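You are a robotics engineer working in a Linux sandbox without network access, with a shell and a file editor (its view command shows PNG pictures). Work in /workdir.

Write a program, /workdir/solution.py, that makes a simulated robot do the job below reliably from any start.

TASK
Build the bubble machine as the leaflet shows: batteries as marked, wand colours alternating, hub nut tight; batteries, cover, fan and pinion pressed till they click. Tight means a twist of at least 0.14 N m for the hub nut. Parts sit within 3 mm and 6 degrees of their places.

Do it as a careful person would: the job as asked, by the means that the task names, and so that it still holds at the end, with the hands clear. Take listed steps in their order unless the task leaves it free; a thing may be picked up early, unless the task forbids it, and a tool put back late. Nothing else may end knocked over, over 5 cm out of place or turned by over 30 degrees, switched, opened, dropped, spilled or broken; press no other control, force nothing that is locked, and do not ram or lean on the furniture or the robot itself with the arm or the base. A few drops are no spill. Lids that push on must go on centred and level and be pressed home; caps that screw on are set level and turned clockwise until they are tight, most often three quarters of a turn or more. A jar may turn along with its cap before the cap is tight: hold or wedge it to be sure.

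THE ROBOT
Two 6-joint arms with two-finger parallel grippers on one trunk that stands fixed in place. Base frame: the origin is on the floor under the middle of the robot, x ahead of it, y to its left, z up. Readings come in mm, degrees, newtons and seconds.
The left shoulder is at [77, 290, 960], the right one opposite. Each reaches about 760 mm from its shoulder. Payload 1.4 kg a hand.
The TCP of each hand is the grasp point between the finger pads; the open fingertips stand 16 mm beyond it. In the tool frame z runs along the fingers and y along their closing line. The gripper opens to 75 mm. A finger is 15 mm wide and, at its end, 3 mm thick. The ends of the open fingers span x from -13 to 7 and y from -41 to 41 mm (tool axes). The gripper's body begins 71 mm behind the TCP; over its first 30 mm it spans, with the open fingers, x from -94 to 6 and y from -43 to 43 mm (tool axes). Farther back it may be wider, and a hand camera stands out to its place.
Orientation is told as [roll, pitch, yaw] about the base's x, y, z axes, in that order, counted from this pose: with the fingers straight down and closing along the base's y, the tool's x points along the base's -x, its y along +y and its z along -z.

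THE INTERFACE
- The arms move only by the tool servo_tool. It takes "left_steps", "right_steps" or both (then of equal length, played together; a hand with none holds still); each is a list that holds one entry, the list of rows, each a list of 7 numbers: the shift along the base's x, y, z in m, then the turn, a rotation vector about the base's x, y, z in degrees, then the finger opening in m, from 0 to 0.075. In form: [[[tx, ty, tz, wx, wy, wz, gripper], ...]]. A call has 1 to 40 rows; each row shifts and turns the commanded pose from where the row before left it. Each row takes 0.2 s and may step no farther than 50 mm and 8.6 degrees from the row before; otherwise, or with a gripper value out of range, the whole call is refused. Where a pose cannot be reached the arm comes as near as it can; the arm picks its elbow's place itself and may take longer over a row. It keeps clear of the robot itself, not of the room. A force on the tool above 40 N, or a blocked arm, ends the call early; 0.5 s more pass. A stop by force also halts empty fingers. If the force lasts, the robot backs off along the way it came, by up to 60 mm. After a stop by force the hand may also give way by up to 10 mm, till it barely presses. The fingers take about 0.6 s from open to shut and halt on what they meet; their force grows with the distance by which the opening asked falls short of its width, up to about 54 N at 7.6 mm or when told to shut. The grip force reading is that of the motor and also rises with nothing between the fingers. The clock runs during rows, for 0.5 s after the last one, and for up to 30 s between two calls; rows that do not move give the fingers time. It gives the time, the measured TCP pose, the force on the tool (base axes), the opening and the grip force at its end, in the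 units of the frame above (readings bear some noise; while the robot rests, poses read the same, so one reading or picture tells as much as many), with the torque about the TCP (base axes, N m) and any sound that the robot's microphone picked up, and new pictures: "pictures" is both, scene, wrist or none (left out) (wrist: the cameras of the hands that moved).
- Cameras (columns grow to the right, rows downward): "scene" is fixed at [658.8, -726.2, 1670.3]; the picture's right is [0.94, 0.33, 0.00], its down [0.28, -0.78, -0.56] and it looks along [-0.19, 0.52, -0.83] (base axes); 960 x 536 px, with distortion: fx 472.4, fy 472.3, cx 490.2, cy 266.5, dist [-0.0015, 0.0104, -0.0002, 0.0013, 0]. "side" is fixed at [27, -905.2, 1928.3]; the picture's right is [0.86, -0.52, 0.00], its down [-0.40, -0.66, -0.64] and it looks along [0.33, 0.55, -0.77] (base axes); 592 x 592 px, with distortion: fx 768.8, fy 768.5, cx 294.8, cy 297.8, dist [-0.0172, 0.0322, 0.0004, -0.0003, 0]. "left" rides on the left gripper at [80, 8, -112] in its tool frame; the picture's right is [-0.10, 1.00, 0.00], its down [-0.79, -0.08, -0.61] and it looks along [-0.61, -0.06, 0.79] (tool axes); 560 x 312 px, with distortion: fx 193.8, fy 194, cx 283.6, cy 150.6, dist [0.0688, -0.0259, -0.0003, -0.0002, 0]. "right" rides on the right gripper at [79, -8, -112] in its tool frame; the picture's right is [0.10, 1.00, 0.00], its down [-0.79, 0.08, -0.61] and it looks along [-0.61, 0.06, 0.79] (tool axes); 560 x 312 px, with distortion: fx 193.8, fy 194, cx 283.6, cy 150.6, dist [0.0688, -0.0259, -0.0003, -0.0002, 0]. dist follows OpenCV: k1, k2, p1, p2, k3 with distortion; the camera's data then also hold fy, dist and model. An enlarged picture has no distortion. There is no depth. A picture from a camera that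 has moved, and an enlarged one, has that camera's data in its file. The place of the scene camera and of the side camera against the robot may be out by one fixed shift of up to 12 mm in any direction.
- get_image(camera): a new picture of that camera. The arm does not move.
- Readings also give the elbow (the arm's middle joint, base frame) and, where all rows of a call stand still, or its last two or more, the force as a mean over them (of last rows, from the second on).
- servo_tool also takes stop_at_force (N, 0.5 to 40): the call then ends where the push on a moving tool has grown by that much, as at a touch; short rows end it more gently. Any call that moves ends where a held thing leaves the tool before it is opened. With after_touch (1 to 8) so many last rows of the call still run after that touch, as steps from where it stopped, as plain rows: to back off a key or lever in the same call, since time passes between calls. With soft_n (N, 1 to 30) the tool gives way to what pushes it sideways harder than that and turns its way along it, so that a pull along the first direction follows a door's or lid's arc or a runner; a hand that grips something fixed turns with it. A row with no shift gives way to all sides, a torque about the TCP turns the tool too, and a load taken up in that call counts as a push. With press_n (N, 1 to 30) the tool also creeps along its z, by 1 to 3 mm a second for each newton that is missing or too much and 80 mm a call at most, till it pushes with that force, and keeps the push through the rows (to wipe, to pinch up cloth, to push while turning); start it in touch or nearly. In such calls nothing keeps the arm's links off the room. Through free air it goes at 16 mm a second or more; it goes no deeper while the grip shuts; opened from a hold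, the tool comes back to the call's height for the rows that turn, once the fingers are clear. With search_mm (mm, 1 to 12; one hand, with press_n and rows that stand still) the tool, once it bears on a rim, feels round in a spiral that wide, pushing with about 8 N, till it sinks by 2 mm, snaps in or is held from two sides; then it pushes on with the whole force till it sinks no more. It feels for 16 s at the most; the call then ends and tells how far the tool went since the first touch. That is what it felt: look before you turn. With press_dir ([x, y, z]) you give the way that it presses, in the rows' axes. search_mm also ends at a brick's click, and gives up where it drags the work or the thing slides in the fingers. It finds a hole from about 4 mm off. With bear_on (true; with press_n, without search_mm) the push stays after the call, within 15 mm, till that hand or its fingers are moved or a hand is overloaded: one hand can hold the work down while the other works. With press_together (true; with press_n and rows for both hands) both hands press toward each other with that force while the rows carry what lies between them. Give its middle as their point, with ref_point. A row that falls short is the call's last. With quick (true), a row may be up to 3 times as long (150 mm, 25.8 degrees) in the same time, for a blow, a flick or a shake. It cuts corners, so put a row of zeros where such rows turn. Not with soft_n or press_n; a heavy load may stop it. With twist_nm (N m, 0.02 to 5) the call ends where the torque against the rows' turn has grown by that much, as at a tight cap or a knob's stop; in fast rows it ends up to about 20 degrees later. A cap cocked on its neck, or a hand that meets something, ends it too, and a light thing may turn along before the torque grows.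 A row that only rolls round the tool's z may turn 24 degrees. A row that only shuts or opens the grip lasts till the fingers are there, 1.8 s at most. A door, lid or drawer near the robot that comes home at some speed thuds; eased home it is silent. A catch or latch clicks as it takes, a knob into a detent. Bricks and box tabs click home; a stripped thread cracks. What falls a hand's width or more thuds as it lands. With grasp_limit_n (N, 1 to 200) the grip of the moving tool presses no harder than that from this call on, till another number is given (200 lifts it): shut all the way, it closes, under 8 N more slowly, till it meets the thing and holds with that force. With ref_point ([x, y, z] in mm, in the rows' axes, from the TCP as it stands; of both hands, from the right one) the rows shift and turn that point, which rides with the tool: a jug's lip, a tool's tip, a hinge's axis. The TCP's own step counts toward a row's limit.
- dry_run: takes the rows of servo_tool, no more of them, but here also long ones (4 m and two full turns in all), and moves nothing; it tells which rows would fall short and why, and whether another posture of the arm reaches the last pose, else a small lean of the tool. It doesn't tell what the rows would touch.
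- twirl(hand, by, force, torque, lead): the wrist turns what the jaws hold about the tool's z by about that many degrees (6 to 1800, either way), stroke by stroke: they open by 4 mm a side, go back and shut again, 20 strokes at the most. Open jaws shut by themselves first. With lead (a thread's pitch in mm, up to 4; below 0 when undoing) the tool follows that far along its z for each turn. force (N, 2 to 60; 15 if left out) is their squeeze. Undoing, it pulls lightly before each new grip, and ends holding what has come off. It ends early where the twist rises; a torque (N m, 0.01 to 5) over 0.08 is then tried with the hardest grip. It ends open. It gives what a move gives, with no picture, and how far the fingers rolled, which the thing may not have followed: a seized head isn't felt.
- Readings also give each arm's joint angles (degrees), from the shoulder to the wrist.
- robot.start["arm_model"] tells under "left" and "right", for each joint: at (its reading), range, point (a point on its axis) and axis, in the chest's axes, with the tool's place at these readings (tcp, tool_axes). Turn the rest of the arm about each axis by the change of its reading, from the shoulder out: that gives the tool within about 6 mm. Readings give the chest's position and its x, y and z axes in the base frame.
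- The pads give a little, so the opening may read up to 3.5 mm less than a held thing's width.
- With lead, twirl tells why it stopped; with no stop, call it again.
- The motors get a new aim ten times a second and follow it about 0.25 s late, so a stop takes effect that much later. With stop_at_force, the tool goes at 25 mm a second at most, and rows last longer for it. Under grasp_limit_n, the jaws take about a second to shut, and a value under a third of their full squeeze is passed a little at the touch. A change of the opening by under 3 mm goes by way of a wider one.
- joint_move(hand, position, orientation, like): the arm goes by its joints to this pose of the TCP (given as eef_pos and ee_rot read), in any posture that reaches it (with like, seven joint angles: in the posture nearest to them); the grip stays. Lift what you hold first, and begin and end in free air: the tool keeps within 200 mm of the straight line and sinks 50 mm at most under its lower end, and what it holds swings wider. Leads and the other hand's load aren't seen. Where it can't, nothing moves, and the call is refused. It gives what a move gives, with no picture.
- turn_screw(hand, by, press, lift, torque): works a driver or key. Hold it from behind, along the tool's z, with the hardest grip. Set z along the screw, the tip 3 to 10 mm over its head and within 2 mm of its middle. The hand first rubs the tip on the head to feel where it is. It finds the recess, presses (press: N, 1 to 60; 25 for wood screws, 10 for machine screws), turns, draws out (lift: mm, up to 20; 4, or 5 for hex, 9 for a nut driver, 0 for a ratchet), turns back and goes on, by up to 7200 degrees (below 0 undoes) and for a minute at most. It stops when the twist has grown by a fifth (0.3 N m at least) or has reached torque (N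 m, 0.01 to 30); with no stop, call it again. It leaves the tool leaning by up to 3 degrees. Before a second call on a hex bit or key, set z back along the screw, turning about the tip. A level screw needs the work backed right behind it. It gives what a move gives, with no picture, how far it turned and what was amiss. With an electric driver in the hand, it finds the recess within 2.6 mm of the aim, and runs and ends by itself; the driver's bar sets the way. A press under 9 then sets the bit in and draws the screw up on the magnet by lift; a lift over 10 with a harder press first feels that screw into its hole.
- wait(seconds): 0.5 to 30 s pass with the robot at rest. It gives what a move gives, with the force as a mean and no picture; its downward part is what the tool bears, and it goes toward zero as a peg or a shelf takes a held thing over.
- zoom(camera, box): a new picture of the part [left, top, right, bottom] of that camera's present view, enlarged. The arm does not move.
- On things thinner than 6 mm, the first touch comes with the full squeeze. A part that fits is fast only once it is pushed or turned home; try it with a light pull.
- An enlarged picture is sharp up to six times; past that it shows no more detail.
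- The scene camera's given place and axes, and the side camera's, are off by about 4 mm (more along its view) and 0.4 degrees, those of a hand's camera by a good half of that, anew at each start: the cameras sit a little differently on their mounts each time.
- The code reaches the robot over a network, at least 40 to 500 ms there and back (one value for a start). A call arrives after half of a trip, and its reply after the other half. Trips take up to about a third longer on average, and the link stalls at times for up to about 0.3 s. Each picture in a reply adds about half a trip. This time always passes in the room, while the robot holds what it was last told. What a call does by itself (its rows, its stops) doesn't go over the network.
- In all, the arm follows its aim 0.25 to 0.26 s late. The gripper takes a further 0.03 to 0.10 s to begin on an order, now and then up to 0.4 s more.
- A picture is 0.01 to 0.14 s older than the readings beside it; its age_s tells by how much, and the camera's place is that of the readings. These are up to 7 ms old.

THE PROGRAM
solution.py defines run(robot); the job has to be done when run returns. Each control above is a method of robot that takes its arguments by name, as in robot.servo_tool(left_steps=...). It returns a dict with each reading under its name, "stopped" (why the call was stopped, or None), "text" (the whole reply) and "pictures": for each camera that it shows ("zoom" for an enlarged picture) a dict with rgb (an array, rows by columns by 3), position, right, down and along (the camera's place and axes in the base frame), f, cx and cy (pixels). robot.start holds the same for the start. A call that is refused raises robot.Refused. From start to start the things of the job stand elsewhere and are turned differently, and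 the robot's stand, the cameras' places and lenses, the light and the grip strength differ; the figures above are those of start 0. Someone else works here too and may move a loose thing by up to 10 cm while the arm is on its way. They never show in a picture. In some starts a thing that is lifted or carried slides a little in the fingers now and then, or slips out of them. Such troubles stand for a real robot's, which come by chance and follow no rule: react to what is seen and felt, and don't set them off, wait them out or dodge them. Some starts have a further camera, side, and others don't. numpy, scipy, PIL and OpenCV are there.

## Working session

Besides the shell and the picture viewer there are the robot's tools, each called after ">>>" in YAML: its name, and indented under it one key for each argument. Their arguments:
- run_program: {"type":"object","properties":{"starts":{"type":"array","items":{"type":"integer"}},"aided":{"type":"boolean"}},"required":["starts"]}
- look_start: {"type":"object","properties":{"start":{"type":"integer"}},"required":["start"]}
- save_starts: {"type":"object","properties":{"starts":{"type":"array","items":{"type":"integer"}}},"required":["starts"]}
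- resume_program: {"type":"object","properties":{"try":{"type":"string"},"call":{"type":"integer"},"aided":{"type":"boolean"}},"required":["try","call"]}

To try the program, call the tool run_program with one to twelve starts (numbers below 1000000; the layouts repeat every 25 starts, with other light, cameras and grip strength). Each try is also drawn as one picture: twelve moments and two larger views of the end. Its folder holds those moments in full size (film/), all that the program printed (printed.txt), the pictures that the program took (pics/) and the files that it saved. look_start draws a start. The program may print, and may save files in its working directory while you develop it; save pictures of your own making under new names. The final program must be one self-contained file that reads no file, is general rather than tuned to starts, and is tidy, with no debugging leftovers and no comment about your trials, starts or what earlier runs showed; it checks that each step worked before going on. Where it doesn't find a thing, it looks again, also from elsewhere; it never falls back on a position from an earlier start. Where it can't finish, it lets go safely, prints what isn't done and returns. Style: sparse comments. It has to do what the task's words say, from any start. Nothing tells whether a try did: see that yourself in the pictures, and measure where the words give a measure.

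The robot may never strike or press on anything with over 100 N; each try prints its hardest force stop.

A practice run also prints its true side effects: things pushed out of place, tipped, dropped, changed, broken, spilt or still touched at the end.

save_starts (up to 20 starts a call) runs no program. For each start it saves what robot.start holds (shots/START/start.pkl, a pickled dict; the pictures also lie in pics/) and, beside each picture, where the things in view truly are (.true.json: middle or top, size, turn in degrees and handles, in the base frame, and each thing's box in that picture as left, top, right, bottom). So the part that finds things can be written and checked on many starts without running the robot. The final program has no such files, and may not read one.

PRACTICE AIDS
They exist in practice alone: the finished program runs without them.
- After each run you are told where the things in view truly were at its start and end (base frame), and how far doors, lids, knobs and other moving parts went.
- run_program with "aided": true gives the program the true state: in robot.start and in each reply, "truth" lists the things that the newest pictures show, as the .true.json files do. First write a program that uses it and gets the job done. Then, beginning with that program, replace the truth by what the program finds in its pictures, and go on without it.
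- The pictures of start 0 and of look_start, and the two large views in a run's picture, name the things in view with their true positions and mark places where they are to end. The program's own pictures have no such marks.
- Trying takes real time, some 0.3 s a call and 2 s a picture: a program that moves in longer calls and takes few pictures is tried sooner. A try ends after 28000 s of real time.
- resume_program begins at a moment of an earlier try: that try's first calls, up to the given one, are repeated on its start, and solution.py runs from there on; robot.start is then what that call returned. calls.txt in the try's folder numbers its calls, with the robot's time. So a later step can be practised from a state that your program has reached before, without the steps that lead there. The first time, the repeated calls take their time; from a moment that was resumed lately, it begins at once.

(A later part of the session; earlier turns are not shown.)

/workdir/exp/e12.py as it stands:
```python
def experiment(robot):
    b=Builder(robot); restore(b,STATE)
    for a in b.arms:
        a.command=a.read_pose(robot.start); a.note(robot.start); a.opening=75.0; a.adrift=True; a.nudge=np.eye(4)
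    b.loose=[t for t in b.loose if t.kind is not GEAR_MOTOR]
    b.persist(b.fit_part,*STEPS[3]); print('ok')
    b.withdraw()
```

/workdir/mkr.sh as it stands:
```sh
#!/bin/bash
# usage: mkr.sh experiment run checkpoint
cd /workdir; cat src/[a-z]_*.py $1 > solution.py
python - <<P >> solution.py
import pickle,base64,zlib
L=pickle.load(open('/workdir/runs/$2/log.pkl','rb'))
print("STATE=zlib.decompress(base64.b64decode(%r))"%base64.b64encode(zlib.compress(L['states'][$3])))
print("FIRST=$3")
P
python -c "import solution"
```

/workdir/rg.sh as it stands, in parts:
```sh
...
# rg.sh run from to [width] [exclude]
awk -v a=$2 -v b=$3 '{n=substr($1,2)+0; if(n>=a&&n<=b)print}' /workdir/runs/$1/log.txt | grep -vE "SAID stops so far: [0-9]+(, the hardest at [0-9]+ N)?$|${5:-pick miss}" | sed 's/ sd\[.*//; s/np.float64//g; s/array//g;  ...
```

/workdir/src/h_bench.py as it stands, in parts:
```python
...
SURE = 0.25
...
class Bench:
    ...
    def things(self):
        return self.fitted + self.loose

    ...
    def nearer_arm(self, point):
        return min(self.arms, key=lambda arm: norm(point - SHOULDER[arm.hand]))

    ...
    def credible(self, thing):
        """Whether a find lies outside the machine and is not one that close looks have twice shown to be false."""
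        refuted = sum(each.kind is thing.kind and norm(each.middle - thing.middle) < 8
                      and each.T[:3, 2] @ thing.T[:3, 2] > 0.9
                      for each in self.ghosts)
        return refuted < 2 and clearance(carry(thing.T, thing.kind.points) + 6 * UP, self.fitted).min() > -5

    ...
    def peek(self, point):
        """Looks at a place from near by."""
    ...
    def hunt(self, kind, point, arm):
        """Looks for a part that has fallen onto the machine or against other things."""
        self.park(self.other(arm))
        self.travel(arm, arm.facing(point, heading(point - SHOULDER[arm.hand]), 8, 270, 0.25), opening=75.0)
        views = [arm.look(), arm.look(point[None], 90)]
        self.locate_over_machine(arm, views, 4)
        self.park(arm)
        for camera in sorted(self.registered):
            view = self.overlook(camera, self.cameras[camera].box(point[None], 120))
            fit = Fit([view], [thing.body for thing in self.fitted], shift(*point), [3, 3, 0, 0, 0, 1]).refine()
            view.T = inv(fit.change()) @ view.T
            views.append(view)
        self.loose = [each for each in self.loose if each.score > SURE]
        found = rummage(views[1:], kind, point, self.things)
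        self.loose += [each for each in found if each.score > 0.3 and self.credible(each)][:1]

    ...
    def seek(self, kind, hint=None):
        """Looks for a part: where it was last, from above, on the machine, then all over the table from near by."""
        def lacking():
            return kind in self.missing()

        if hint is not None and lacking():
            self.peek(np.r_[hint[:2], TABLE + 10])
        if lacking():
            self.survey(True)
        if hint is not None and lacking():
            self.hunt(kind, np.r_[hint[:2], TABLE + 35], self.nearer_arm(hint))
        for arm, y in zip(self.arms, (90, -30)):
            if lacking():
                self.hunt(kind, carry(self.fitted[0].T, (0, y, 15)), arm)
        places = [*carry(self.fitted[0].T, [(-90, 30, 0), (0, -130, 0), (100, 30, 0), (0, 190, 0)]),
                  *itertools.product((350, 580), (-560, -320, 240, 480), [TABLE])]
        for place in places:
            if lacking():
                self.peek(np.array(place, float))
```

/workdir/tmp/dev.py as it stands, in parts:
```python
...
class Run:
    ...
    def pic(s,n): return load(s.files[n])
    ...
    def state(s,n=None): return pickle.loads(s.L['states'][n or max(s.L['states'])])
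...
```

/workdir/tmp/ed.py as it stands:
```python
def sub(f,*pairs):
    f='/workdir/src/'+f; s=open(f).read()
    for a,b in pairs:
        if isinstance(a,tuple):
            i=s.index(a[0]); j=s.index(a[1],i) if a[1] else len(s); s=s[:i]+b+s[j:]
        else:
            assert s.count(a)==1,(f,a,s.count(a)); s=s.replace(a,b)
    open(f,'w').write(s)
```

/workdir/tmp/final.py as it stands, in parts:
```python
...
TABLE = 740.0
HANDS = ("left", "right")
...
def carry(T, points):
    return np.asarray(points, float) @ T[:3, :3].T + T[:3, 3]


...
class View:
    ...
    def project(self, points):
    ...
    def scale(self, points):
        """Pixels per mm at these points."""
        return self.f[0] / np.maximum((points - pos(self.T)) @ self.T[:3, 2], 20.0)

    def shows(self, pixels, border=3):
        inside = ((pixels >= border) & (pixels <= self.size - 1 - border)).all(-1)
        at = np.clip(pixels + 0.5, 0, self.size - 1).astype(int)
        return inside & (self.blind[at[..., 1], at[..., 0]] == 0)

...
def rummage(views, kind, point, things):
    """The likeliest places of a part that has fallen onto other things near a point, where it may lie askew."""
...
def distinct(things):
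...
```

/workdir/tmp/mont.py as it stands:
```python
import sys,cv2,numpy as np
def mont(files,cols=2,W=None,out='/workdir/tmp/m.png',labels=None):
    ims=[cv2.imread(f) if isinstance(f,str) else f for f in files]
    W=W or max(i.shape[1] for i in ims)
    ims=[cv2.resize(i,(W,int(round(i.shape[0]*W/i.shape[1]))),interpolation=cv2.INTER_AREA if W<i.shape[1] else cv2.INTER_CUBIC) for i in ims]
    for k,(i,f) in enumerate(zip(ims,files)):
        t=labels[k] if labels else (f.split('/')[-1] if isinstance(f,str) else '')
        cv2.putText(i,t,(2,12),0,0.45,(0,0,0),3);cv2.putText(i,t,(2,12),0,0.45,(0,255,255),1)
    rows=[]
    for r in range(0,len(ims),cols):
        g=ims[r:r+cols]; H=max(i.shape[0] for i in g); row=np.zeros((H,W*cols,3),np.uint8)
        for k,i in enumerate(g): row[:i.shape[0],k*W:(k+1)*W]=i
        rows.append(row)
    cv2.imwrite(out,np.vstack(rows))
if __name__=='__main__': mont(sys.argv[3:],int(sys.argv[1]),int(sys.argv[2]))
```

>>> run_program:
  starts: [112,113,114,115,116,117,118,119,120,121,122,123]

```text
start 112: the program ran to its end; ended at 938 s after 625 calls; force stops 0; side effects: none; picture: runs/034_start112/film.png
truly, at the start (base frame, mm): fan motor middle [461.0, 230.0, 757.0], turned -144.0 degrees; gear motor middle [559.0, 344.0, 758.0], turned -30.0 degrees; fan duct middle [697.0, -24.0, 765.0], turned 174.0 degrees; small gear middle [469.0, 437.0, 749.0], turned -70.0 degrees; large gear middle [545.0, 437.0, 753.0], turned 15.0 degrees; wick holder middle [354.0, -127.0, 755.0], turned -38.0 degrees; foam wick middle [538.0, -295.0, 763.0], turned 94.0 degrees; wand hub middle [681.0, -136.0, 745.0], turned 85.0 degrees; yellow bubble wand middle [352.0, -241.0, 748.0], turned 61.0 degrees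; pink bubble wand middle [332.0, -419.0, 748.0], turned -81.0 degrees; yellow bubble wand middle [541.0, -464.0, 748.0], turned 107.0 degrees; pink bubble wand middle [395.0, -339.0, 748.0], turned 19.0 degrees; yellow bubble wand middle [734.0, -453.0, 748.0], turned 123.0 degrees; pink bubble wand middle [483.0, -582.0, 748.0], turned -69.0 degrees; battery middle [327.0, 72.0, 747.0], turned -110.0 degrees; battery middle [422.0, 165.0, 747.0], turned -114.0 degrees
truly, at the end (base frame, mm): fan motor middle [461.0, 230.0, 757.0], turned -144.0 degrees; gear motor middle [759.0, -116.0, 754.0], turned -1.0 degrees; fan duct middle [697.0, -24.0, 765.0], turned 174.0 degrees; small gear middle [469.0, 437.0, 749.0], turned -70.0 degrees; large gear middle [545.0, 437.0, 753.0], turned 15.0 degrees; wick holder middle [354.0, -127.0, 755.0], turned -38.0 degrees; foam wick middle [538.0, -295.0, 763.0], turned 94.0 degrees; wand hub middle [680.0, -136.0, 745.0], turned 85.0 degrees; yellow bubble wand middle [352.0, -241.0, 748.0], turned 61.0 degrees; pink bubble wand middle [332.0, -419.0, 748.0], turned -81.0 degrees; yellow bubble wand middle [541.0, -464.0, 748.0], turned 107.0 degrees; pink bubble wand middle [395.0, -339.0, 748.0], turned 19.0 degrees; yellow bubble wand middle [734.0, -453.0, 748.0], turned 123.0 degrees; pink bubble wand middle [483.0, -582.0, 748.0], turned -69.0 degrees; battery middle [523.0, 48.0, 768.0], turned -90.0 degrees; battery middle [497.0, 48.0, 768.0], turned -89.0 degrees
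Not done: fitting the gear motor and all that follows (it is not to be found).
calls 625 sim 938 wall 1686 cpu 294

start 113: the program ran to its end; ended at 1938 s after 1085 calls; force stops 0; side effects: none; picture: runs/034_start113/film.png
truly, at the start (base frame, mm): fan motor middle [630.0, -35.0, 757.0], turned 91.0 degrees; gear motor middle [656.0, 148.0, 758.0], turned 0.0 degrees; fan duct middle [630.0, 457.0, 765.0], turned 42.0 degrees; small gear middle [517.0, 502.0, 749.0], turned 48.0 degrees; large gear middle [505.0, 153.0, 753.0], turned 18.0 degrees; wick holder middle [417.0, -395.0, 755.0], turned -60.0 degrees; foam wick middle [717.0, -125.0, 763.0], turned -92.0 degrees; wand hub middle [749.0, -309.0, 745.0], turned -30.0 degrees; yellow bubble wand middle [431.0, -297.0, 748.0], turned -92.0 degrees; pink bubble wand middle [389.0, -22.0, 748.0], turned 123.0 degrees; yellow bubble wand middle [696.0, -193.0, 748.0], turned 161.0 degrees; pink bubble wand middle [568.0, -353.0, 748.0], turned -179.0 degrees; yellow bubble wand middle [523.0, -492.0, 748.0], turned -97.0 degrees; pink bubble wand middle [371.0, -197.0, 748.0], turned -132.0 degrees; battery middle [331.0, 160.0, 747.0], turned -83.0 degrees; battery middle [425.0, 135.0, 747.0], turned -64.0 degrees
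truly, at the end (base frame, mm): fan motor middle [510.0, -142.0, 776.0], turned 62.0 degrees; gear motor middle [559.0, -55.0, 777.0], turned -50.0 degrees; fan duct middle [510.0, -142.0, 784.0], turned 7.0 degrees; small gear middle [553.0, -80.0, 794.0], turned -42.0 degrees; large gear middle [510.0, -80.0, 798.0], turned 0.0 degrees; wick holder middle [510.0, -18.0, 774.0], turned -30.0 degrees; foam wick middle [511.0, -18.0, 786.0], turned -91.0 degrees; wand hub middle [510.0, -80.0, 816.0], turned -27.0 degrees; yellow bubble wand middle [551.0, -101.0, 822.0], turned -27.0 degrees; pink bubble wand middle [548.0, -55.0, 822.0], turned 34.0 degrees; yellow bubble wand middle [472.0, -106.0, 822.0], turned -146.0 degrees; pink bubble wand middle [468.0, -59.0, 822.0], turned 153.0 degrees; yellow bubble wand middle [507.0, -34.0, 822.0], turned 93.0 degrees; pink bubble wand middle [513.0, -126.0, 822.0], turned -87.0 degrees; battery middle [497.0, 48.0, 768.0], turned -89.0 degrees; battery middle [523.0, 48.0, 768.0], turned -89.0 degrees
The bubble machine is built.
calls 1085 sim 1938 wall 3566 cpu 227

start 114: the program ran to its end; ended at 1885 s after 1037 calls; force stops 0; side effects: none; picture: runs/034_start114/film.png
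truly, at the start (base frame, mm): fan motor middle [502.0, 384.0, 757.0], turned 73.0 degrees; gear motor middle [381.0, 272.0, 758.0], turned -121.0 degrees; fan duct middle [294.0, 300.0, 765.0], turned 83.0 degrees; small gear middle [443.0, 299.0, 749.0], turned -85.0 degrees; large gear middle [627.0, 87.0, 753.0], turned -36.0 degrees; wick holder middle [630.0, -134.0, 755.0], turned 176.0 degrees; foam wick middle [557.0, -292.0, 763.0], turned 14.0 degrees; wand hub middle [603.0, -484.0, 745.0], turned 84.0 degrees; yellow bubble wand middle [309.0, -308.0, 748.0], turned -56.0 degrees; pink bubble wand middle [330.0, -224.0, 748.0], turned -95.0 degrees; yellow bubble wand middle [509.0, -541.0, 748.0], turned -6.0 degrees; pink bubble wand middle [406.0, -592.0, 748.0], turned 30.0 degrees; yellow bubble wand middle [441.0, -360.0, 748.0], turned -33.0 degrees; pink bubble wand middle [450.0, -283.0, 748.0], turned 31.0 degrees; battery middle [326.0, 173.0, 747.0], turned -90.0 degrees; battery middle [463.0, 113.0, 747.0], turned -108.0 degrees
truly, at the end (base frame, mm): fan motor middle [460.0, -192.0, 776.0], turned 31.0 degrees; gear motor middle [509.0, -104.0, 777.0], turned 169.0 degrees; fan duct middle [460.0, -192.0, 784.0], turned 32.0 degrees; small gear middle [503.0, -130.0, 794.0], turned -145.0 degrees; large gear middle [460.0, -129.0, 798.0], turned -66.0 degrees; wick holder middle [460.0, -67.0, 774.0], turned 166.0 degrees; foam wick middle [460.0, -67.0, 786.0], turned 44.0 degrees; wand hub middle [459.0, -130.0, 816.0], turned 96.0 degrees; yellow bubble wand middle [422.0, -157.0, 822.0], turned -145.0 degrees; pink bubble wand middle [464.0, -176.0, 822.0], turned -85.0 degrees; yellow bubble wand middle [455.0, -84.0,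 822.0], turned 95.0 degrees; pink bubble wand middle [417.0, -111.0, 822.0], turned 156.0 degrees; yellow bubble wand middle [501.0, -148.0, 822.0], turned -24.0 degrees; pink bubble wand middle [496.0, -103.0, 822.0], turned 36.0 degrees; battery middle [473.0, -2.0, 768.0], turned -90.0 degrees; battery middle [447.0, -2.0, 769.0], turned -89.0 degrees
The bubble machine is built.
calls 1037 sim 1885 wall 3593 cpu 208

start 115: the program ran to its end; ended at 2018 s after 1081 calls; force stops 0; side effects: none; picture: runs/034_start115/film.png
truly, at the start (base frame, mm): fan motor middle [694.0, 410.0, 757.0], turned 29.0 degrees; gear motor middle [365.0, -29.0, 758.0], turned 82.0 degrees; fan duct middle [371.0, 91.0, 765.0], turned 104.0 degrees; small gear middle [340.0, 281.0, 749.0], turned 89.0 degrees; large gear middle [481.0, 248.0, 753.0], turned -166.0 degrees; wick holder middle [612.0, -344.0, 755.0], turned 83.0 degrees; foam wick middle [688.0, -252.0, 763.0], turned 79.0 degrees; wand hub middle [476.0, -386.0, 745.0], turned -80.0 degrees; yellow bubble wand middle [647.0, -36.0, 748.0], turned 33.0 degrees; pink bubble wand middle [548.0, -228.0, 748.0], turned -25.0 degrees; yellow bubble wand middle [475.0, -303.0, 748.0], turned 169.0 degrees; pink bubble wand middle [384.0, -370.0, 748.0], turned -67.0 degrees; yellow bubble wand middle [429.0, -225.0, 748.0], turned 15.0 degrees; pink bubble wand middle [477.0, -512.0, 748.0], turned -76.0 degrees; battery middle [348.0, 184.0, 747.0], turned -91.0 degrees; battery middle [396.0, 205.0, 747.0], turned -112.0 degrees
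truly, at the end (base frame, mm): fan motor middle [510.0, -142.0, 776.0], turned -10.0 degrees; gear motor middle [560.0, -55.0, 777.0], turned 83.0 degrees; fan duct middle [509.0, -142.0, 784.0], turned 74.0 degrees; small gear middle [553.0, -80.0, 794.0], turned 90.0 degrees; large gear middle [510.0, -80.0, 798.0], turned 2.0 degrees; wick holder middle [510.0, -18.0, 774.0], turned 91.0 degrees; foam wick middle [510.0, -18.0, 786.0], turned 98.0 degrees; wand hub middle [510.0, -80.0, 816.0], turned -48.0 degrees; yellow bubble wand middle [555.0, -70.0, 822.0], turned 13.0 degrees; pink bubble wand middle [524.0, -37.0, 822.0], turned 72.0 degrees; yellow bubble wand middle [496.0, -124.0, 822.0], turned -106.0 degrees; pink bubble wand middle [541.0, -114.0, 822.0], turned -48.0 degrees; yellow bubble wand middle [479.0, -46.0, 822.0], turned 132.0 degrees; pink bubble wand middle [465.0, -90.0, 822.0], turned -168.0 degrees; battery middle [497.0, 48.0, 768.0], turned -89.0 degrees; battery cover middle [510.0, 48.0, 770.0], turned 90.0 degrees
The bubble machine is built.
calls 1081 sim 2018 wall 3747 cpu 207

start 116: the program ran to its end; ended at 1813 s after 1112 calls; force stops 0; side effects: none; picture: runs/034_start116/film.png
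truly, at the start (base frame, mm): fan motor middle [308.0, 2.0, 757.0], turned -34.0 degrees; gear motor middle [261.0, 150.0, 758.0], turned -1.0 degrees; fan duct middle [622.0, 42.0, 765.0], turned 51.0 degrees; small gear middle [402.0, 227.0, 749.0], turned 103.0 degrees; large gear middle [496.0, 200.0, 753.0], turned -129.0 degrees; wick holder middle [673.0, -118.0, 755.0], turned -172.0 degrees; foam wick middle [602.0, -561.0, 763.0], turned -44.0 degrees; wand hub middle [518.0, -433.0, 745.0], turned -140.0 degrees; yellow bubble wand middle [325.0, -86.0, 748.0], turned 139.0 degrees; pink bubble wand middle [302.0, -231.0, 748.0], turned 165.0 degrees; yellow bubble wand middle [323.0, -448.0, 748.0], turned 19.0 degrees; pink bubble wand middle [412.0, -611.0, 748.0], turned 54.0 degrees; yellow bubble wand middle [684.0, -442.0, 748.0], turned -60.0 degrees; pink bubble wand middle [445.0, -323.0, 748.0], turned 180.0 degrees; battery middle [376.0, 137.0, 747.0], turned -91.0 degrees; battery middle [296.0, 64.0, 747.0], turned -108.0 degrees
truly, at the end (base frame, mm): fan motor middle [459.0, -242.0, 776.0], turned -94.0 degrees; gear motor middle [509.0, -155.0, 777.0], turned -51.0 degrees; fan duct middle [460.0, -242.0, 784.0], turned 31.0 degrees; small gear middle [502.0, -180.0, 794.0], turned 113.0 degrees; large gear middle [460.0, -180.0, 798.0], turned -169.0 degrees; wick holder middle [460.0, -117.0, 774.0], turned 177.0 degrees; foam wick middle [461.0, -117.0, 786.0], turned 16.0 degrees; wand hub middle [459.0, -180.0, 816.0], turned -149.0 degrees; yellow bubble wand middle [499.0, -202.0, 822.0], turned -29.0 degrees; pink bubble wand middle [419.0, -157.0, 822.0], turned 151.0 degrees; yellow bubble wand middle [420.0, -203.0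, 822.0], turned -148.0 degrees; pink bubble wand middle [498.0, -156.0, 822.0], turned 31.0 degrees; yellow bubble wand middle [459.0, -133.0, 822.0], turned 90.0 degrees; pink bubble wand middle [459.0, -225.0, 822.0], turned -89.0 degrees; battery middle [447.0, -52.0, 768.0], turned -91.0 degrees; battery middle [473.0, -52.0, 768.0], turned -90.0 degrees
The bubble machine is built.
calls 1112 sim 1813 wall 3524 cpu 211

start 117: the program ran to its end; ended at 1786 s after 1110 calls; force stops 0; side effects: none; picture: runs/034_start117/film.png
truly, at the start (base frame, mm): fan motor middle [681.0, 138.0, 757.0], turned 8.0 degrees; gear motor middle [372.0, 245.0, 758.0], turned 14.0 degrees; fan duct middle [678.0, 223.0, 765.0], turned -94.0 degrees; small gear middle [571.0, 269.0, 749.0], turned 138.0 degrees; large gear middle [534.0, 374.0, 753.0], turned -176.0 degrees; wick holder middle [672.0, -146.0, 755.0], turned 109.0 degrees; foam wick middle [415.0, -200.0, 763.0], turned -179.0 degrees; wand hub middle [577.0, -376.0, 745.0], turned 11.0 degrees; yellow bubble wand middle [496.0, -488.0, 748.0], turned -111.0 degrees; pink bubble wand middle [346.0, -352.0, 748.0], turned 117.0 degrees; yellow bubble wand middle [768.0, -298.0, 748.0], turned 106.0 degrees; pink bubble wand middle [438.0, -397.0, 748.0], turned 170.0 degrees; yellow bubble wand middle [716.0, -441.0, 748.0], turned -145.0 degrees; pink bubble wand middle [422.0, -577.0, 748.0], turned -143.0 degrees; battery middle [376.0, 85.0, 747.0], turned -68.0 degrees; battery middle [378.0, 157.0, 747.0], turned -53.0 degrees
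truly, at the end (base frame, mm): fan motor middle [510.0, -141.0, 776.0], turned -15.0 degrees; gear motor middle [559.0, -55.0, 777.0], turned -77.0 degrees; fan duct middle [510.0, -142.0, 784.0], turned -104.0 degrees; small gear middle [553.0, -80.0, 794.0], turned 79.0 degrees; large gear middle [510.0, -80.0, 798.0], turned 135.0 degrees; wick holder middle [510.0, -18.0, 774.0], turned 100.0 degrees; foam wick middle [510.0, -18.0, 786.0], turned -168.0 degrees; wand hub middle [510.0, -80.0, 816.0], turned 35.0 degrees; yellow bubble wand middle [551.0, -99.0, 822.0], turned -26.0 degrees; pink bubble wand middle [468.0, -60.0, 822.0], turned 155.0 degrees; yellow bubble wand middle [472.0, -106.0, 822.0], turned -145.0 degrees; pink bubble wand middle [513.0, -126.0, 822.0], turned -86.0 degrees; yellow bubble wand middle [506.0, -34.0, 822.0], turned 95.0 degrees; pink bubble wand middle [547.0, -54.0, 822.0], turned 35.0 degrees; battery middle [497.0, 48.0, 768.0], turned -89.0 degrees; battery middle [523.0, 48.0, 768.0], turned -90.0 degrees
The bubble machine is built.
calls 1110 sim 1786 wall 3423 cpu 201

start 118: the program ran to its end; ended at 1959 s after 1109 calls; force stops 0; side effects: none; picture: runs/034_start118/film.png
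truly, at the start (base frame, mm): fan motor middle [340.0, 289.0, 757.0], turned -110.0 degrees; gear motor middle [358.0, -70.0, 758.0], turned -85.0 degrees; fan duct middle [451.0, 230.0, 765.0], turned 174.0 degrees; small gear middle [521.0, 347.0, 749.0], turned -59.0 degrees; large gear middle [359.0, 218.0, 753.0], turned 56.0 degrees; wick holder middle [540.0, -298.0, 755.0], turned -62.0 degrees; foam wick middle [535.0, -550.0, 763.0], turned 42.0 degrees; wand hub middle [772.0, -461.0, 745.0], turned 167.0 degrees; yellow bubble wand middle [377.0, -547.0, 748.0], turned -87.0 degrees; pink bubble wand middle [444.0, -396.0, 748.0], turned -36.0 degrees; yellow bubble wand middle [386.0, -303.0, 748.0], turned -93.0 degrees; pink bubble wand middle [605.0, -498.0, 748.0], turned 60.0 degrees; yellow bubble wand middle [366.0, -473.0, 748.0], turned 165.0 degrees; pink bubble wand middle [543.0, -398.0, 748.0], turned 58.0 degrees; battery middle [394.0, 21.0, 747.0], turned -104.0 degrees; battery middle [328.0, 53.0, 747.0], turned -55.0 degrees
truly, at the end (base frame, mm): fan motor middle [509.0, -192.0, 776.0], turned -150.0 degrees; gear motor middle [559.0, -106.0, 777.0], turned -65.0 degrees; fan duct middle [509.0, -193.0, 784.0], turned 133.0 degrees; small gear middle [553.0, -130.0, 794.0], turned -153.0 degrees; large gear middle [510.0, -130.0, 798.0], turned 16.0 degrees; wick holder middle [510.0, -68.0, 774.0], turned -53.0 degrees; foam wick middle [511.0, -68.0, 786.0], turned 102.0 degrees; wand hub middle [510.0, -130.0, 816.0], turned -148.0 degrees; yellow bubble wand middle [550.0, -151.0, 822.0], turned -28.0 degrees; pink bubble wand middle [511.0, -176.0, 822.0], turned -88.0 degrees; yellow bubble wand middle [509.0, -84.0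, 822.0], turned 92.0 degrees; pink bubble wand middle [470.0, -108.0, 822.0], turned 152.0 degrees; yellow bubble wand middle [471.0, -154.0, 822.0], turned -148.0 degrees; pink bubble wand middle [549.0, -105.0, 822.0], turned 32.0 degrees; battery middle [497.0, -2.0, 768.0], turned -91.0 degrees; battery middle [523.0, -2.0, 768.0], turned -90.0 degrees
The bubble machine is built.
calls 1109 sim 1959 wall 3791 cpu 214

start 119: the program ran to its end; ended at 2059 s after 1137 calls; force stops 0; side effects: none; picture: runs/034_start119/film.png
truly, at the start (base frame, mm): fan motor middle [477.0, 302.0, 757.0], turned -7.0 degrees; gear motor middle [628.0, -243.0, 758.0], turned 145.0 degrees; fan duct middle [408.0, 338.0, 765.0], turned -164.0 degrees; small gear middle [326.0, 11.0, 749.0], turned 4.0 degrees; large gear middle [470.0, 127.0, 753.0], turned 134.0 degrees; wick holder middle [459.0, -498.0, 755.0], turned -130.0 degrees; foam wick middle [527.0, -425.0, 763.0], turned 164.0 degrees; wand hub middle [552.0, -648.0, 745.0], turned -16.0 degrees; yellow bubble wand middle [448.0, -379.0, 748.0], turned -167.0 degrees; pink bubble wand middle [395.0, -248.0, 748.0], turned -45.0 degrees; yellow bubble wand middle [348.0, -385.0, 748.0], turned -11.0 degrees; pink bubble wand middle [329.0, -618.0, 748.0], turned -76.0 degrees; yellow bubble wand middle [369.0, -148.0, 748.0], turned -48.0 degrees; pink bubble wand middle [638.0, -395.0, 748.0], turned 59.0 degrees; battery middle [379.0, 127.0, 747.0], turned -90.0 degrees; battery middle [390.0, 54.0, 747.0], turned -92.0 degrees
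truly, at the end (base frame, mm): fan motor middle [510.0, -242.0, 776.0], turned -68.0 degrees; gear motor middle [560.0, -155.0, 777.0], turned -174.0 degrees; fan duct middle [510.0, -242.0, 784.0], turned 105.0 degrees; small gear middle [553.0, -180.0, 794.0], turned -36.0 degrees; large gear middle [510.0, -180.0, 798.0], turned 94.0 degrees; wick holder middle [510.0, -118.0, 774.0], turned -55.0 degrees; foam wick middle [511.0, -118.0, 786.0], turned -156.0 degrees; wand hub middle [510.0, -180.0, 816.0], turned 33.0 degrees; yellow bubble wand middle [512.0, -226.0, 822.0], turned -87.0 degrees; pink bubble wand middle [550.0, -201.0, 822.0], turned -27.0 degrees; yellow bubble wand middle [548.0, -155.0, 822.0], turned 33.0 degrees; pink bubble wand middle [471.0, -205.0, 822.0], turned -147.0 degrees; yellow bubble wand middle [469.0, -159.0, 822.0], turned 152.0 degrees; pink bubble wand middle [507.0, -134.0, 822.0], turned 93.0 degrees; battery middle [497.0, -52.0, 768.0], turned -90.0 degrees; battery middle [523.0, -52.0, 768.0], turned -90.0 degrees
The bubble machine is built.
calls 1137 sim 2059 wall 3836 cpu 218

start 120: the program ran to its end; ended at 1909 s after 990 calls; force stops 0; side effects: none; picture: runs/034_start120/film.png
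truly, at the start (base frame, mm): fan motor middle [607.0, -77.0, 757.0], turned 18.0 degrees; gear motor middle [540.0, 203.0, 758.0], turned 143.0 degrees; fan duct middle [634.0, 16.0, 765.0], turned 79.0 degrees; small gear middle [507.0, 104.0, 749.0], turned 151.0 degrees; large gear middle [457.0, 201.0, 753.0], turned -126.0 degrees; wick holder middle [634.0, -223.0, 755.0], turned -178.0 degrees; foam wick middle [563.0, -593.0, 763.0], turned 57.0 degrees; wand hub middle [602.0, -473.0, 745.0], turned -143.0 degrees; yellow bubble wand middle [317.0, -6.0, 748.0], turned -104.0 degrees; pink bubble wand middle [351.0, -579.0, 748.0], turned 45.0 degrees; yellow bubble wand middle [454.0, -542.0, 748.0], turned -177.0 degrees; pink bubble wand middle [506.0, -336.0, 748.0], turned -68.0 degrees; yellow bubble wand middle [403.0, -375.0, 748.0], turned 163.0 degrees; pink bubble wand middle [469.0, -462.0, 748.0], turned 82.0 degrees; battery middle [306.0, 97.0, 747.0], turned -109.0 degrees; battery middle [370.0, 111.0, 747.0], turned -107.0 degrees
truly, at the end (base frame, mm): fan motor middle [460.0, -193.0, 776.0], turned -11.0 degrees; gear motor middle [510.0, -105.0, 777.0], turned 92.0 degrees; fan duct middle [460.0, -193.0, 784.0], turned 69.0 degrees; small gear middle [503.0, -131.0, 794.0], turned 130.0 degrees; large gear middle [460.0, -130.0, 798.0], turned -166.0 degrees; wick holder middle [460.0, -69.0, 774.0], turned -127.0 degrees; foam wick middle [461.0, -69.0, 786.0], turned 117.0 degrees; wand hub middle [459.0, -131.0, 816.0], turned -143.0 degrees; yellow bubble wand middle [454.0, -85.0, 822.0], turned 96.0 degrees; pink bubble wand middle [417.0, -112.0, 822.0], turned 155.0 degrees; yellow bubble wand middle [502.0, -148.0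, 822.0], turned -22.0 degrees; pink bubble wand middle [496.0, -103.0, 822.0], turned 37.0 degrees; yellow bubble wand middle [422.0, -158.0, 822.0], turned -143.0 degrees; pink bubble wand middle [465.0, -176.0, 822.0], turned -83.0 degrees; battery middle [473.0, -3.0, 769.0], turned -91.0 degrees; battery middle [447.0, -3.0, 768.0], turned -90.0 degrees
The bubble machine is built.
calls 990 sim 1909 wall 3471 cpu 188

start 121: the program ran to its end; ended at 1732 s after 1117 calls; force stops 0; side effects: none; picture: runs/034_start121/film.png
truly, at the start (base frame, mm): fan motor middle [496.0, 335.0, 757.0], turned 160.0 degrees; gear motor middle [441.0, 131.0, 758.0], turned -82.0 degrees; fan duct middle [437.0, 237.0, 765.0], turned 121.0 degrees; small gear middle [509.0, 89.0, 749.0], turned -64.0 degrees; large gear middle [771.0, 143.0, 753.0], turned -15.0 degrees; wick holder middle [650.0, -186.0, 755.0], turned -117.0 degrees; foam wick middle [372.0, -382.0, 763.0], turned 70.0 degrees; wand hub middle [595.0, -525.0, 745.0], turned -90.0 degrees; yellow bubble wand middle [547.0, -343.0, 748.0], turned -48.0 degrees; pink bubble wand middle [683.0, -309.0, 748.0], turned 66.0 degrees; yellow bubble wand middle [322.0, -273.0, 748.0], turned -80.0 degrees; pink bubble wand middle [320.0, -526.0, 748.0], turned 7.0 degrees; yellow bubble wand middle [426.0, -681.0, 748.0], turned 39.0 degrees; pink bubble wand middle [412.0, -521.0, 748.0], turned 145.0 degrees; battery middle [346.0, 97.0, 747.0], turned -95.0 degrees; battery middle [408.0, 11.0, 747.0], turned -99.0 degrees
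truly, at the end (base frame, mm): fan motor middle [510.0, -243.0, 776.0], turned 51.0 degrees; gear motor middle [559.0, -155.0, 777.0], turned -93.0 degrees; fan duct middle [510.0, -243.0, 784.0], turned 70.0 degrees; small gear middle [553.0, -181.0, 794.0], turned -85.0 degrees; large gear middle [510.0, -180.0, 798.0], turned -54.0 degrees; wick holder middle [510.0, -118.0, 774.0], turned -127.0 degrees; foam wick middle [511.0, -118.0, 786.0], turned 121.0 degrees; wand hub middle [510.0, -180.0, 816.0], turned -86.0 degrees; yellow bubble wand middle [551.0, -201.0, 822.0], turned -27.0 degrees; pink bubble wand middle [469.0, -160.0, 822.0], turned 153.0 degrees; yellow bubble wand middle [472.0, -206.0, 822.0], turned -147.0 degrees; pink bubble wand middle [549.0, -155.0, 822.0], turned 32.0 degrees; yellow bubble wand middle [508.0, -134.0, 822.0], turned 93.0 degrees; pink bubble wand middle [513.0, -226.0, 822.0], turned -86.0 degrees; battery middle [497.0, -53.0, 768.0], turned -91.0 degrees; battery middle [523.0, -53.0, 768.0], turned -91.0 degrees
The bubble machine is built.
calls 1117 sim 1732 wall 3443 cpu 203

start 122: the program ran to its end; ended at 2153 s after 1167 calls; force stops 0; side effects: none; picture: runs/034_start122/film.png
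truly, at the start (base frame, mm): fan motor middle [332.0, -133.0, 757.0], turned -43.0 degrees; gear motor middle [579.0, 114.0, 758.0], turned 52.0 degrees; fan duct middle [739.0, 178.0, 765.0], turned -180.0 degrees; small gear middle [352.0, 167.0, 749.0], turned -19.0 degrees; large gear middle [653.0, 316.0, 753.0], turned -50.0 degrees; wick holder middle [343.0, -295.0, 755.0], turned -135.0 degrees; foam wick middle [522.0, -396.0, 763.0], turned 145.0 degrees; wand hub middle [715.0, -509.0, 745.0], turned 49.0 degrees; yellow bubble wand middle [386.0, -209.0, 748.0], turned -120.0 degrees; pink bubble wand middle [420.0, -414.0, 748.0], turned -95.0 degrees; yellow bubble wand middle [489.0, -560.0, 748.0], turned 101.0 degrees; pink bubble wand middle [381.0, -580.0, 748.0], turned -154.0 degrees; yellow bubble wand middle [585.0, -378.0, 748.0], turned 106.0 degrees; pink bubble wand middle [626.0, -503.0, 748.0], turned 90.0 degrees; battery middle [352.0, 100.0, 747.0], turned -101.0 degrees; battery middle [378.0, -23.0, 747.0], turned -84.0 degrees
truly, at the end (base frame, mm): fan motor middle [509.0, -242.0, 776.0], turned -83.0 degrees; gear motor middle [559.0, -155.0, 777.0], turned 156.0 degrees; fan duct middle [510.0, -242.0, 784.0], turned 111.0 degrees; small gear middle [553.0, -181.0, 794.0], turned -58.0 degrees; large gear middle [510.0, -180.0, 798.0], turned -99.0 degrees; wick holder middle [511.0, -118.0, 774.0], turned -114.0 degrees; foam wick middle [511.0, -118.0, 786.0], turned 175.0 degrees; wand hub middle [510.0, -180.0, 816.0], turned 31.0 degrees; yellow bubble wand middle [550.0, -203.0, 822.0], turned -29.0 degrees; pink bubble wand middle [550.0, -157.0, 822.0], turned 31.0 degrees; yellow bubble wand middle [471.0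, -204.0, 822.0], turned -149.0 degrees; pink bubble wand middle [511.0, -226.0, 822.0], turned -89.0 degrees; yellow bubble wand middle [510.0, -134.0, 822.0], turned 90.0 degrees; pink bubble wand middle [470.0, -158.0, 822.0], turned 151.0 degrees; battery middle [523.0, -52.0, 768.0], turned -90.0 degrees; battery middle [497.0, -52.0, 768.0], turned -91.0 degrees
The bubble machine is built.
calls 1167 sim 2153 wall 3981 cpu 236

start 123: the program ran to its end; ended at 2028 s after 1220 calls; force stops 0; side effects: none; picture: runs/034_start123/film.png
truly, at the start (base frame, mm): fan motor middle [366.0, 337.0, 757.0], turned -13.0 degrees; gear motor middle [662.0, -118.0, 758.0], turned 90.0 degrees; fan duct middle [543.0, 136.0, 765.0], turned -75.0 degrees; small gear middle [333.0, 433.0, 749.0], turned -93.0 degrees; large gear middle [502.0, 276.0, 753.0], turned 121.0 degrees; wick holder middle [666.0, -327.0, 755.0], turned 8.0 degrees; foam wick middle [496.0, -289.0, 763.0], turned 118.0 degrees; wand hub middle [609.0, -584.0, 745.0], turned -100.0 degrees; yellow bubble wand middle [336.0, -106.0, 748.0], turned -116.0 degrees; pink bubble wand middle [379.0, -198.0, 748.0], turned -157.0 degrees; yellow bubble wand middle [500.0, -367.0, 748.0], turned 86.0 degrees; pink bubble wand middle [395.0, -480.0, 748.0], turned 16.0 degrees; yellow bubble wand middle [419.0, -400.0, 748.0], turned -15.0 degrees; pink bubble wand middle [380.0, -586.0, 748.0], turned -160.0 degrees; battery middle [318.0, 47.0, 747.0], turned -109.0 degrees; battery middle [433.0, 159.0, 747.0], turned -110.0 degrees
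truly, at the end (base frame, mm): fan motor middle [510.0, -192.0, 776.0], turned -103.0 degrees; gear motor middle [559.0, -105.0, 777.0], turned 158.0 degrees; fan duct middle [510.0, -192.0, 784.0], turned -104.0 degrees; small gear middle [553.0, -130.0, 794.0], turned 135.0 degrees; large gear middle [510.0, -130.0, 798.0], turned 96.0 degrees; wick holder middle [510.0, -68.0, 774.0], turned 19.0 degrees; foam wick middle [510.0, -68.0, 786.0], turned 149.0 degrees; wand hub middle [510.0, -131.0, 816.0], turned -93.0 degrees; yellow bubble wand middle [469.0, -151.0, 822.0], turned -153.0 degrees; pink bubble wand middle [507.0, -177.0, 822.0], turned -93.0 degrees; yellow bubble wand middle [513.0, -85.0, 822.0], turned 87.0 degrees; pink bubble wand middle [551.0, -111.0, 822.0], turned 26.0 degrees; yellow bubble wand middle [548.0, -156.0, 822.0], turned -33.0 degrees; pink bubble wand middle [472.0, -105.0, 822.0], turned 146.0 degrees; battery middle [523.0, -2.0, 768.0], turned -90.0 degrees; battery middle [497.0, -2.0, 768.0], turned -89.0 degrees
The bubble machine is built.
calls 1220 sim 2028 wall 3871 cpu 235
```

```bash
cd /workdir && python sm.py '034_*' 230; for d in runs/034_*; do echo -n "$(grep -c snap $d/log.txt)/$(grep -c -i crack $d/log.txt) "; done; echo; grep -A400 "PLAN gear motor" runs/034_start112/log.txt | grep -v "locate\|pick miss\|\] base\|measure" | sed 's/ sd\[.*//; s/np.float64//g; s/array//g' | cut -c1-170 | head -14; cd tmp; python - <<'E'
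from dev import *
R=Run('034_start112'); print(list(R.L['states']))
P=np.array([[759,-116,754.]]); out=[]
s=R.state()
for n,name,a,r in R.L['calls']:
    if n>max(R.L['states']) and name=='zoom' and a['camera'] not in HANDS and len(out)<6:
        v=R.pic(n); u=v.project(P)[0]
        print(n,a,u.round(),v.scale(P[0]).round(2))
        if v.shows(u[None]).all(): out.append(cv2.resize(cv2.getRectSubPix(np.ascontiguousarray(v.rgb[:,:,::-1]),(200,150),tuple(map(float,u))),None,fx=2,fy=2))
mont(out)
E
```

```text
112: ...|201 gear motor:l !218DROP |283 gear motor:l !294DROP |359 gear motor:rl !370 the grip missed |435 gear motor:rl !442 not where was |505 gear motor:rl !512 not where was Traceback (most recent call last): |
113: FETCH yellow 24.78 DRAG FETCH yellow 7.47 ............|535 hub:r DRAG ..|622 pink:r p ok ....|827 hub nut:r ok sx15 ok |
114: .............|541 yellow:r px2 ok .....|795 hub nut:r ok sx14 ok |
115: FETCH yellow 10.32 |70 battery:l gone battery !72 something has been mo .|108 battery:ll ...............|670 yellow:r p ok .|758 pink:rl .|820 hub nut:r ok sx15 NOTE wheel slots ok |
116: ......|276 fan:lr ........|617 pink:r px2 ok ..|761 yellow:rr ..|870 hub nut:r ok sx14 ok |
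117: .....|234 pinion:l p ok |282 fan:r R(2.1,1,0.48) .........|662 yellow:rr DRAG |675 yellow:rr .|738 yellow: DRAG |751 yellow:rr ..|853 hub nut:r ok sx15 ok |
118: .|92 battery:l !99 not where was ....|245 pinion:l p ok ....|445 small gear:lr ..|546 hub: DRAG .......|823 hub nut:r ok sx14 ok |
119: ..|122 cover: DRAG |135 cover:lr ..|222 fan motor:lr ...|359 wick holder:r !365 not where was .|409 fan duct:lr ...........|857 hub nut:r ok sx14 ok |
120: ......|258 fan:l !262 not where was .............|760 hub nut:r ok sx14 ok |
121: FETCH fan 15.38 ....|231 fan motor:lr .....|434 large gear: DRAG .....|636 pink:r px2 ok ....|858 hub nut:r ok sx14 ok |
122: ...|153 gear motor:lr !166DROP |172 gear motor:lrr |198 gear motor:rr .....|396 fan duct:lr ....|585 hub: DRAG ......|839 pink:r !845 not where was |850 pink:r NOTE wheel slots ok |891 hub nut:r ok sx14 ok |
123: ..|166 cover:lr ..|261 fan motor:lr !263 something has been mo |264 fan motor:lr ..|358 fan:lr ...|491 large gear:l !503DROP .|550 small gear:lr ...|686 yellow:r p ok |738 pink:r px2 ok ....|961 hub nut:r ok sx14 ok |
3/0 5/0 5/0 5/0 5/0 5/0 5/0 5/0 5/0 5/0 5/0 5/0 
[201 257s] PLAN gear motor [('left', 28, (12.9), ([  6.,  42., 105.,  -7.,  -5.,  -4.]), ([-31.,  65.,  54.,  25., -19., -22.]))]
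[213 272s] gripped 26.70 28 [-0.11 -0.03  0.2 ]
[217 286s] slid?  #81 score 0.70 n393 d[-3.25 -0.1   0.19 -0.15 -0.21  0.12]
[217 286s] in hand gear motor #82 score 0.70 n393 d[-3.25 -0.1   0.19 -0.15 -0.21  0.12]
[218 290s] SETBACK it slipped out of the fingers
[283 370s] rummage [((0.51), ([553., -59., 777.]), ([-0.,  0.,  1.])), ((0.33), ([ 509., -153.,  773.]), ([ 0.3, -0.8, -0.6]))]
[283 370s] PLAN gear motor [('left', 28, (15.2), ([-32.,  64.,  57.,  23., -17., -19.]), ([-31.,  65.,  54.,  25., -19., -22.]))]
[293 409s] gripped 26.70 28 [-0.77  0.38  0.43]
[294 412s] SETBACK it slipped out of the fingers
[359 490s] rummage [((0.33), ([ 508., -154.,  768.]), ([ 0.2, -0.7, -0.7])), ((0.22), ([ 497., -131.,  791.]), ([-0.4,  0.2,  0.9]))]
[359 490s] PLAN gear motor [('right', 28, (11.4), ([  9.,  62.,  56.,  65.,  11., -82.]), ([ 40.,  26., 134., -14.,  13.,  13.])), ('left', 28, (36.2), ([-30.,  53.,  95.
[370 524s] gripped 30.70 28 [-0.73  0.07  0.75]
[370 524s] SETBACK the grip missed
[435 592s] rummage [((0.31), ([ 506., -153.,  775.]), ([ 0. , -0.8, -0.6])), ((0.2), ([453., -62., 768.]), ([1. , 0. , 0.3]))]
[93, 130, 167, 201]
221 {'camera': 'scene', 'box': [312, 197, 618, 368]} [262.  84.] 1.21
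227 {'camera': 'scene', 'box': [312, 197, 618, 368]} [262.  84.] 1.21
228 {'camera': 'scene', 'box': [320, 185, 621, 353]} [241. 124.] 1.23
229 {'camera': 'scene', 'box': [275, 322, 576, 490]} [ 385. -313.] 1.23
230 {'camera': 'scene', 'box': [369, 94, 670, 262]} [ 85. 414.] 1.23
231 {'camera': 'scene', 'box': [182, 258, 482, 426]} [ 683. -110.] 1.24
232 {'camera': 'scene', 'box': [203, 368, 504, 536]} [ 614. -459.] 1.23
233 {'camera': 'scene', 'box': [330, 213, 630, 380]} [210.  35.] 1.24
234 {'camera': 'scene', 'box': [393, 77, 694, 245]} [  8. 468.] 1.23
```

View /workdir/tmp/m.png

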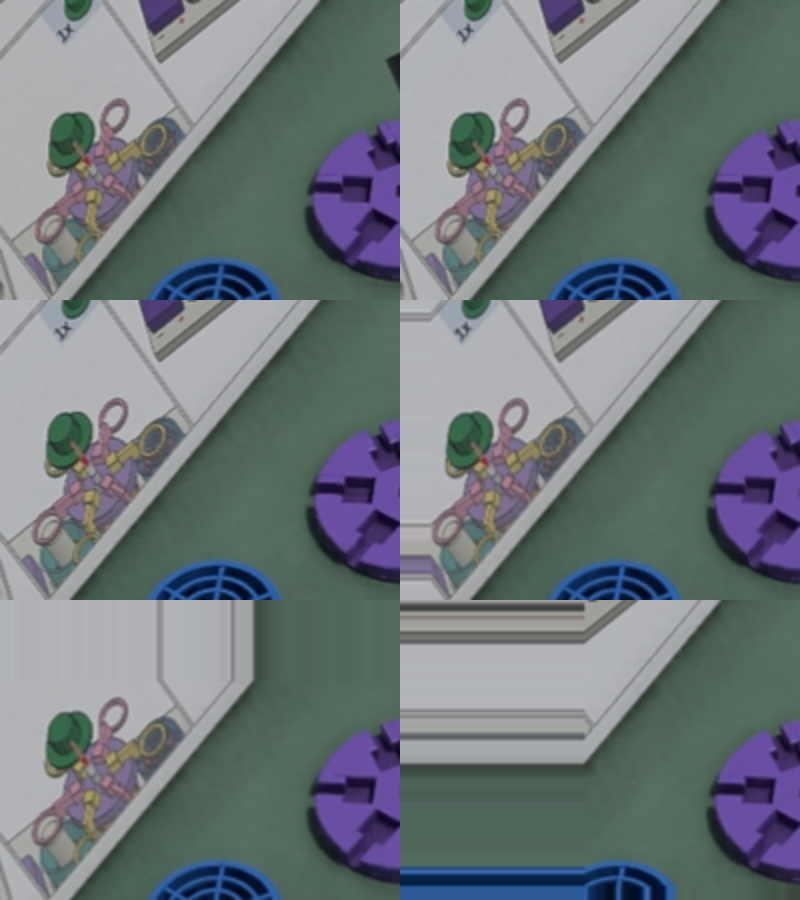

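```bash
cd /workdir && for f in runs/0[23]*/log.txt; do grep -H -A12 "rummage \[(" $f | grep "rummage\|measure\|SETBACK" | sed 's/ sd\[.*//; s/np.float64//g; s/array//g; s/runs.//; s/.log.txt//' | grep -A1 "rummage \[((0.[3-9]" | grep -v "^--" | cut -c1-95; done | head -40; grep -n "def hunt" -A14 src/h_bench.py | tail -4
```

```text
025_start36:[251 408s] rummage [((0.56), ([ 501., -135.,  781.]), ([0.2, 0.2, 0.9])), ((0.37), 
025_start36-[254 429s] measure gear motor #96 score 0.67 n362 d[ 0.22 -0.05 -0.27  0.04 -0.1   
027_start54:[312 470s] rummage [((0.31), ([452., -69., 778.]), ([ 0. , -1. ,  0.3])), ((0.27), 
027_start54-[315 504s] measure pinion #118 score 0.09 n542 d[-0.65  0.71  0.56  0.01  0.04  7.2
029_start77:[685 1113s] rummage [((0.32), ([ 540., -125.,  767.]), ([ 0. , -0.2,  1. ])), ((0.2
029_start77-[688 1132s] measure yellow wand #364 score 0.77 n380 d[ 0.46  0.04 -0.97 -0.03 -0.2
029_start77:[933 1535s] rummage [((0.35), ([ 543., -103.,  831.]), ([ 0.1, -0.1,  1. ])), ((0.2
029_start77-[936 1555s] measure yellow wand #519 score 0.25 n277 d[-5.74 -5.25 -3.34 -0.46 -0.0
029_start77:[1001 1665s] rummage [((0.34), ([544., -98., 835.]), ([-0.,  0.,  1.])), ((0.21), (
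029_start77-[1003 1686s] SETBACK something has been moved
029_start77:[1067 1801s] rummage [((0.34), ([ 543., -103.,  831.]), ([ 0.1, -0.1,  1. ])), ((0.
029_start77-[1070 1822s] measure yellow wand #542 score 0.24 n243 d[-5.42 -5.42 -2.98 -0.29 -0.
029_start77:[1135 1941s] rummage [((0.35), ([ 543., -102.,  832.]), ([ 0.1, -0.1,  1. ])), ((0.
029_start77:[1141 1978s] rummage [((0.26), ([ 454., -109.,  825.]), ([-0.1, -0.1,  1. ])), ((0.
034_start112:[283 370s] rummage [((0.51), ([553., -59., 777.]), ([-0.,  0.,  1.])), ((0.33), ([
034_start112-[286 401s] measure gear motor #89 score 0.60 n334 d[-0.8   0.76  0.48  0.05  0.04 
034_start112:[359 490s] rummage [((0.33), ([ 508., -154.,  768.]), ([ 0.2, -0.7, -0.7])), ((0.2
034_start112-[362 516s] measure gear motor #99 score 0.46 n320 d[-1.05 -0.78  2.69 -1.03 -0.37 
034_start112:[435 592s] rummage [((0.31), ([ 506., -153.,  775.]), ([ 0. , -0.8, -0.6])), ((0.2
034_start112-[438 624s] measure gear motor #109 score 0.31 n331 d[-0.4   1.31 -2.75 -0.71 -0.08
034_start112:[505 696s] rummage [((0.32), ([ 500., -152.,  773.]), ([-0.3, -0.7, -0.6]))]
034_start112-[508 726s] measure gear motor #118 score 0.35 n336 d[ 0.1  -3.88 -2.03 -0.29  0.14
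034_start112:[575 794s] rummage [((0.34), ([ 504., -155.,  771.]), ([-0.1, -0.8, -0.6])), ((0.2
034_start112:[581 823s] rummage [((0.26), ([555., -55., 778.]), ([0.3, 0.4, 0.9])), ((0.08), ([
034_start112:[587 850s] rummage [((0.32), ([ 506., -153.,  773.]), ([ 0.1, -0.8, -0.6])), ((0.1
332-            views.append(view)
333-        self.loose = [each for each in self.loose if each.score > SURE]
334-        found = rummage(views[1:], kind, point, self.things)
335-        self.loose += [each for each in found if each.score > 0.3 and self.credible(each)][:1]
```

```bash
cd /workdir/tmp && cat > e6.py <<'E'
from ed import sub
sub('h_bench.py',
('''"""Looks for a part that has fallen onto the machine or against other things."""''','''"""Looks for a part that has fallen onto the machine or against other things; gives even doubtful finds."""'''),
('''        found = rummage(views[1:], kind, point, self.things)
        self.loose += [each for each in found if each.score > 0.3 and self.credible(each)][:1]
''','''        found = list(filter(self.credible, rummage(views[1:], kind, point, self.things)))
        self.loose += [each for each in found if each.score > 0.42][:1]
        return [each for each in found if each.score > 0.28]
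'''),
(('''        if hint is not None and lacking():
            self.hunt(''',None),'''        spots = [] if hint is None else [(np.r_[hint[:2], TABLE + 35], self.nearer_arm(hint))]
        spots += zip(carry(self.fitted[0].T, [(0, 90, 15), (0, -30, 15)]), self.arms)
        spots += [(np.array([700, y, TABLE + 10]), self.arms[y < 0]) for y in (-80, 100, -260, 280)]
        doubtful = [thing for where in spots if lacking() for thing in self.hunt(kind, *where)]
        places = [*carry(self.fitted[0].T, [(-90, 30, 0), (0, -130, 0), (100, 30, 0), (0, 190, 0)]),
                  *itertools.product((350, 580), (-560, -320, 240, 480), [TABLE])]
        for place in places:
            if lacking():
                self.peek(np.array(place, float))
        if lacking() and doubtful:
            self.loose = [each for each in self.loose if each.score > SURE] + distinct(doubtful)[:1]
'''),
('on the machine, then all over the table from near by','on and behind the machine, then all over the table'))
E
python e6.py; cd ..; ./mkr.sh exp/e12.py 034_start112 201
```

```text
(no output)
```

>>> resume_program:
  try: "034_start112"
  call: 296

```text
start 112: the program ran to its end; ended at 1176 s after 426 calls; force stops 0; side effects: none; picture: runs/035_start112/film.png
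truly, at the start (base frame, mm): fan motor middle [461.0, 230.0, 757.0], turned -144.0 degrees; gear motor middle [559.0, 344.0, 758.0], turned -30.0 degrees; fan duct middle [697.0, -24.0, 765.0], turned 174.0 degrees; small gear middle [469.0, 437.0, 749.0], turned -70.0 degrees; large gear middle [545.0, 437.0, 753.0], turned 15.0 degrees; wick holder middle [354.0, -127.0, 755.0], turned -38.0 degrees; foam wick middle [538.0, -295.0, 763.0], turned 94.0 degrees; wand hub middle [681.0, -136.0, 745.0], turned 85.0 degrees; yellow bubble wand middle [352.0, -241.0, 748.0], turned 61.0 degrees; pink bubble wand middle [332.0, -419.0, 748.0], turned -81.0 degrees; yellow bubble wand middle [541.0, -464.0, 748.0], turned 107.0 degrees; pink bubble wand middle [395.0, -339.0, 748.0], turned 19.0 degrees; yellow bubble wand middle [734.0, -453.0, 748.0], turned 123.0 degrees; pink bubble wand middle [483.0, -582.0, 748.0], turned -69.0 degrees; battery middle [327.0, 72.0, 747.0], turned -110.0 degrees; battery middle [422.0, 165.0, 747.0], turned -114.0 degrees
truly, at the end (base frame, mm): fan motor middle [461.0, 230.0, 757.0], turned -144.0 degrees; gear motor middle [559.0, -54.0, 777.0], turned 101.0 degrees; fan duct middle [697.0, -24.0, 765.0], turned 174.0 degrees; small gear middle [469.0, 437.0, 749.0], turned -70.0 degrees; large gear middle [545.0, 437.0, 753.0], turned 15.0 degrees; wick holder middle [354.0, -127.0, 755.0], turned -38.0 degrees; foam wick middle [538.0, -295.0, 763.0], turned 94.0 degrees; wand hub middle [625.0, -139.0, 745.0], turned 76.0 degrees; yellow bubble wand middle [352.0, -241.0, 748.0], turned 61.0 degrees; pink bubble wand middle [332.0, -419.0, 748.0], turned -81.0 degrees; yellow bubble wand middle [541.0, -464.0,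 748.0], turned 107.0 degrees; pink bubble wand middle [395.0, -339.0, 748.0], turned 19.0 degrees; yellow bubble wand middle [734.0, -453.0, 748.0], turned 123.0 degrees; pink bubble wand middle [483.0, -582.0, 748.0], turned -69.0 degrees; battery cover middle [510.0, 48.0, 770.0], turned 90.0 degrees; fan middle [553.0, 273.0, 747.0], turned 109.0 degrees
ok
calls 627 sim 1176 wall 1207 cpu 226
```

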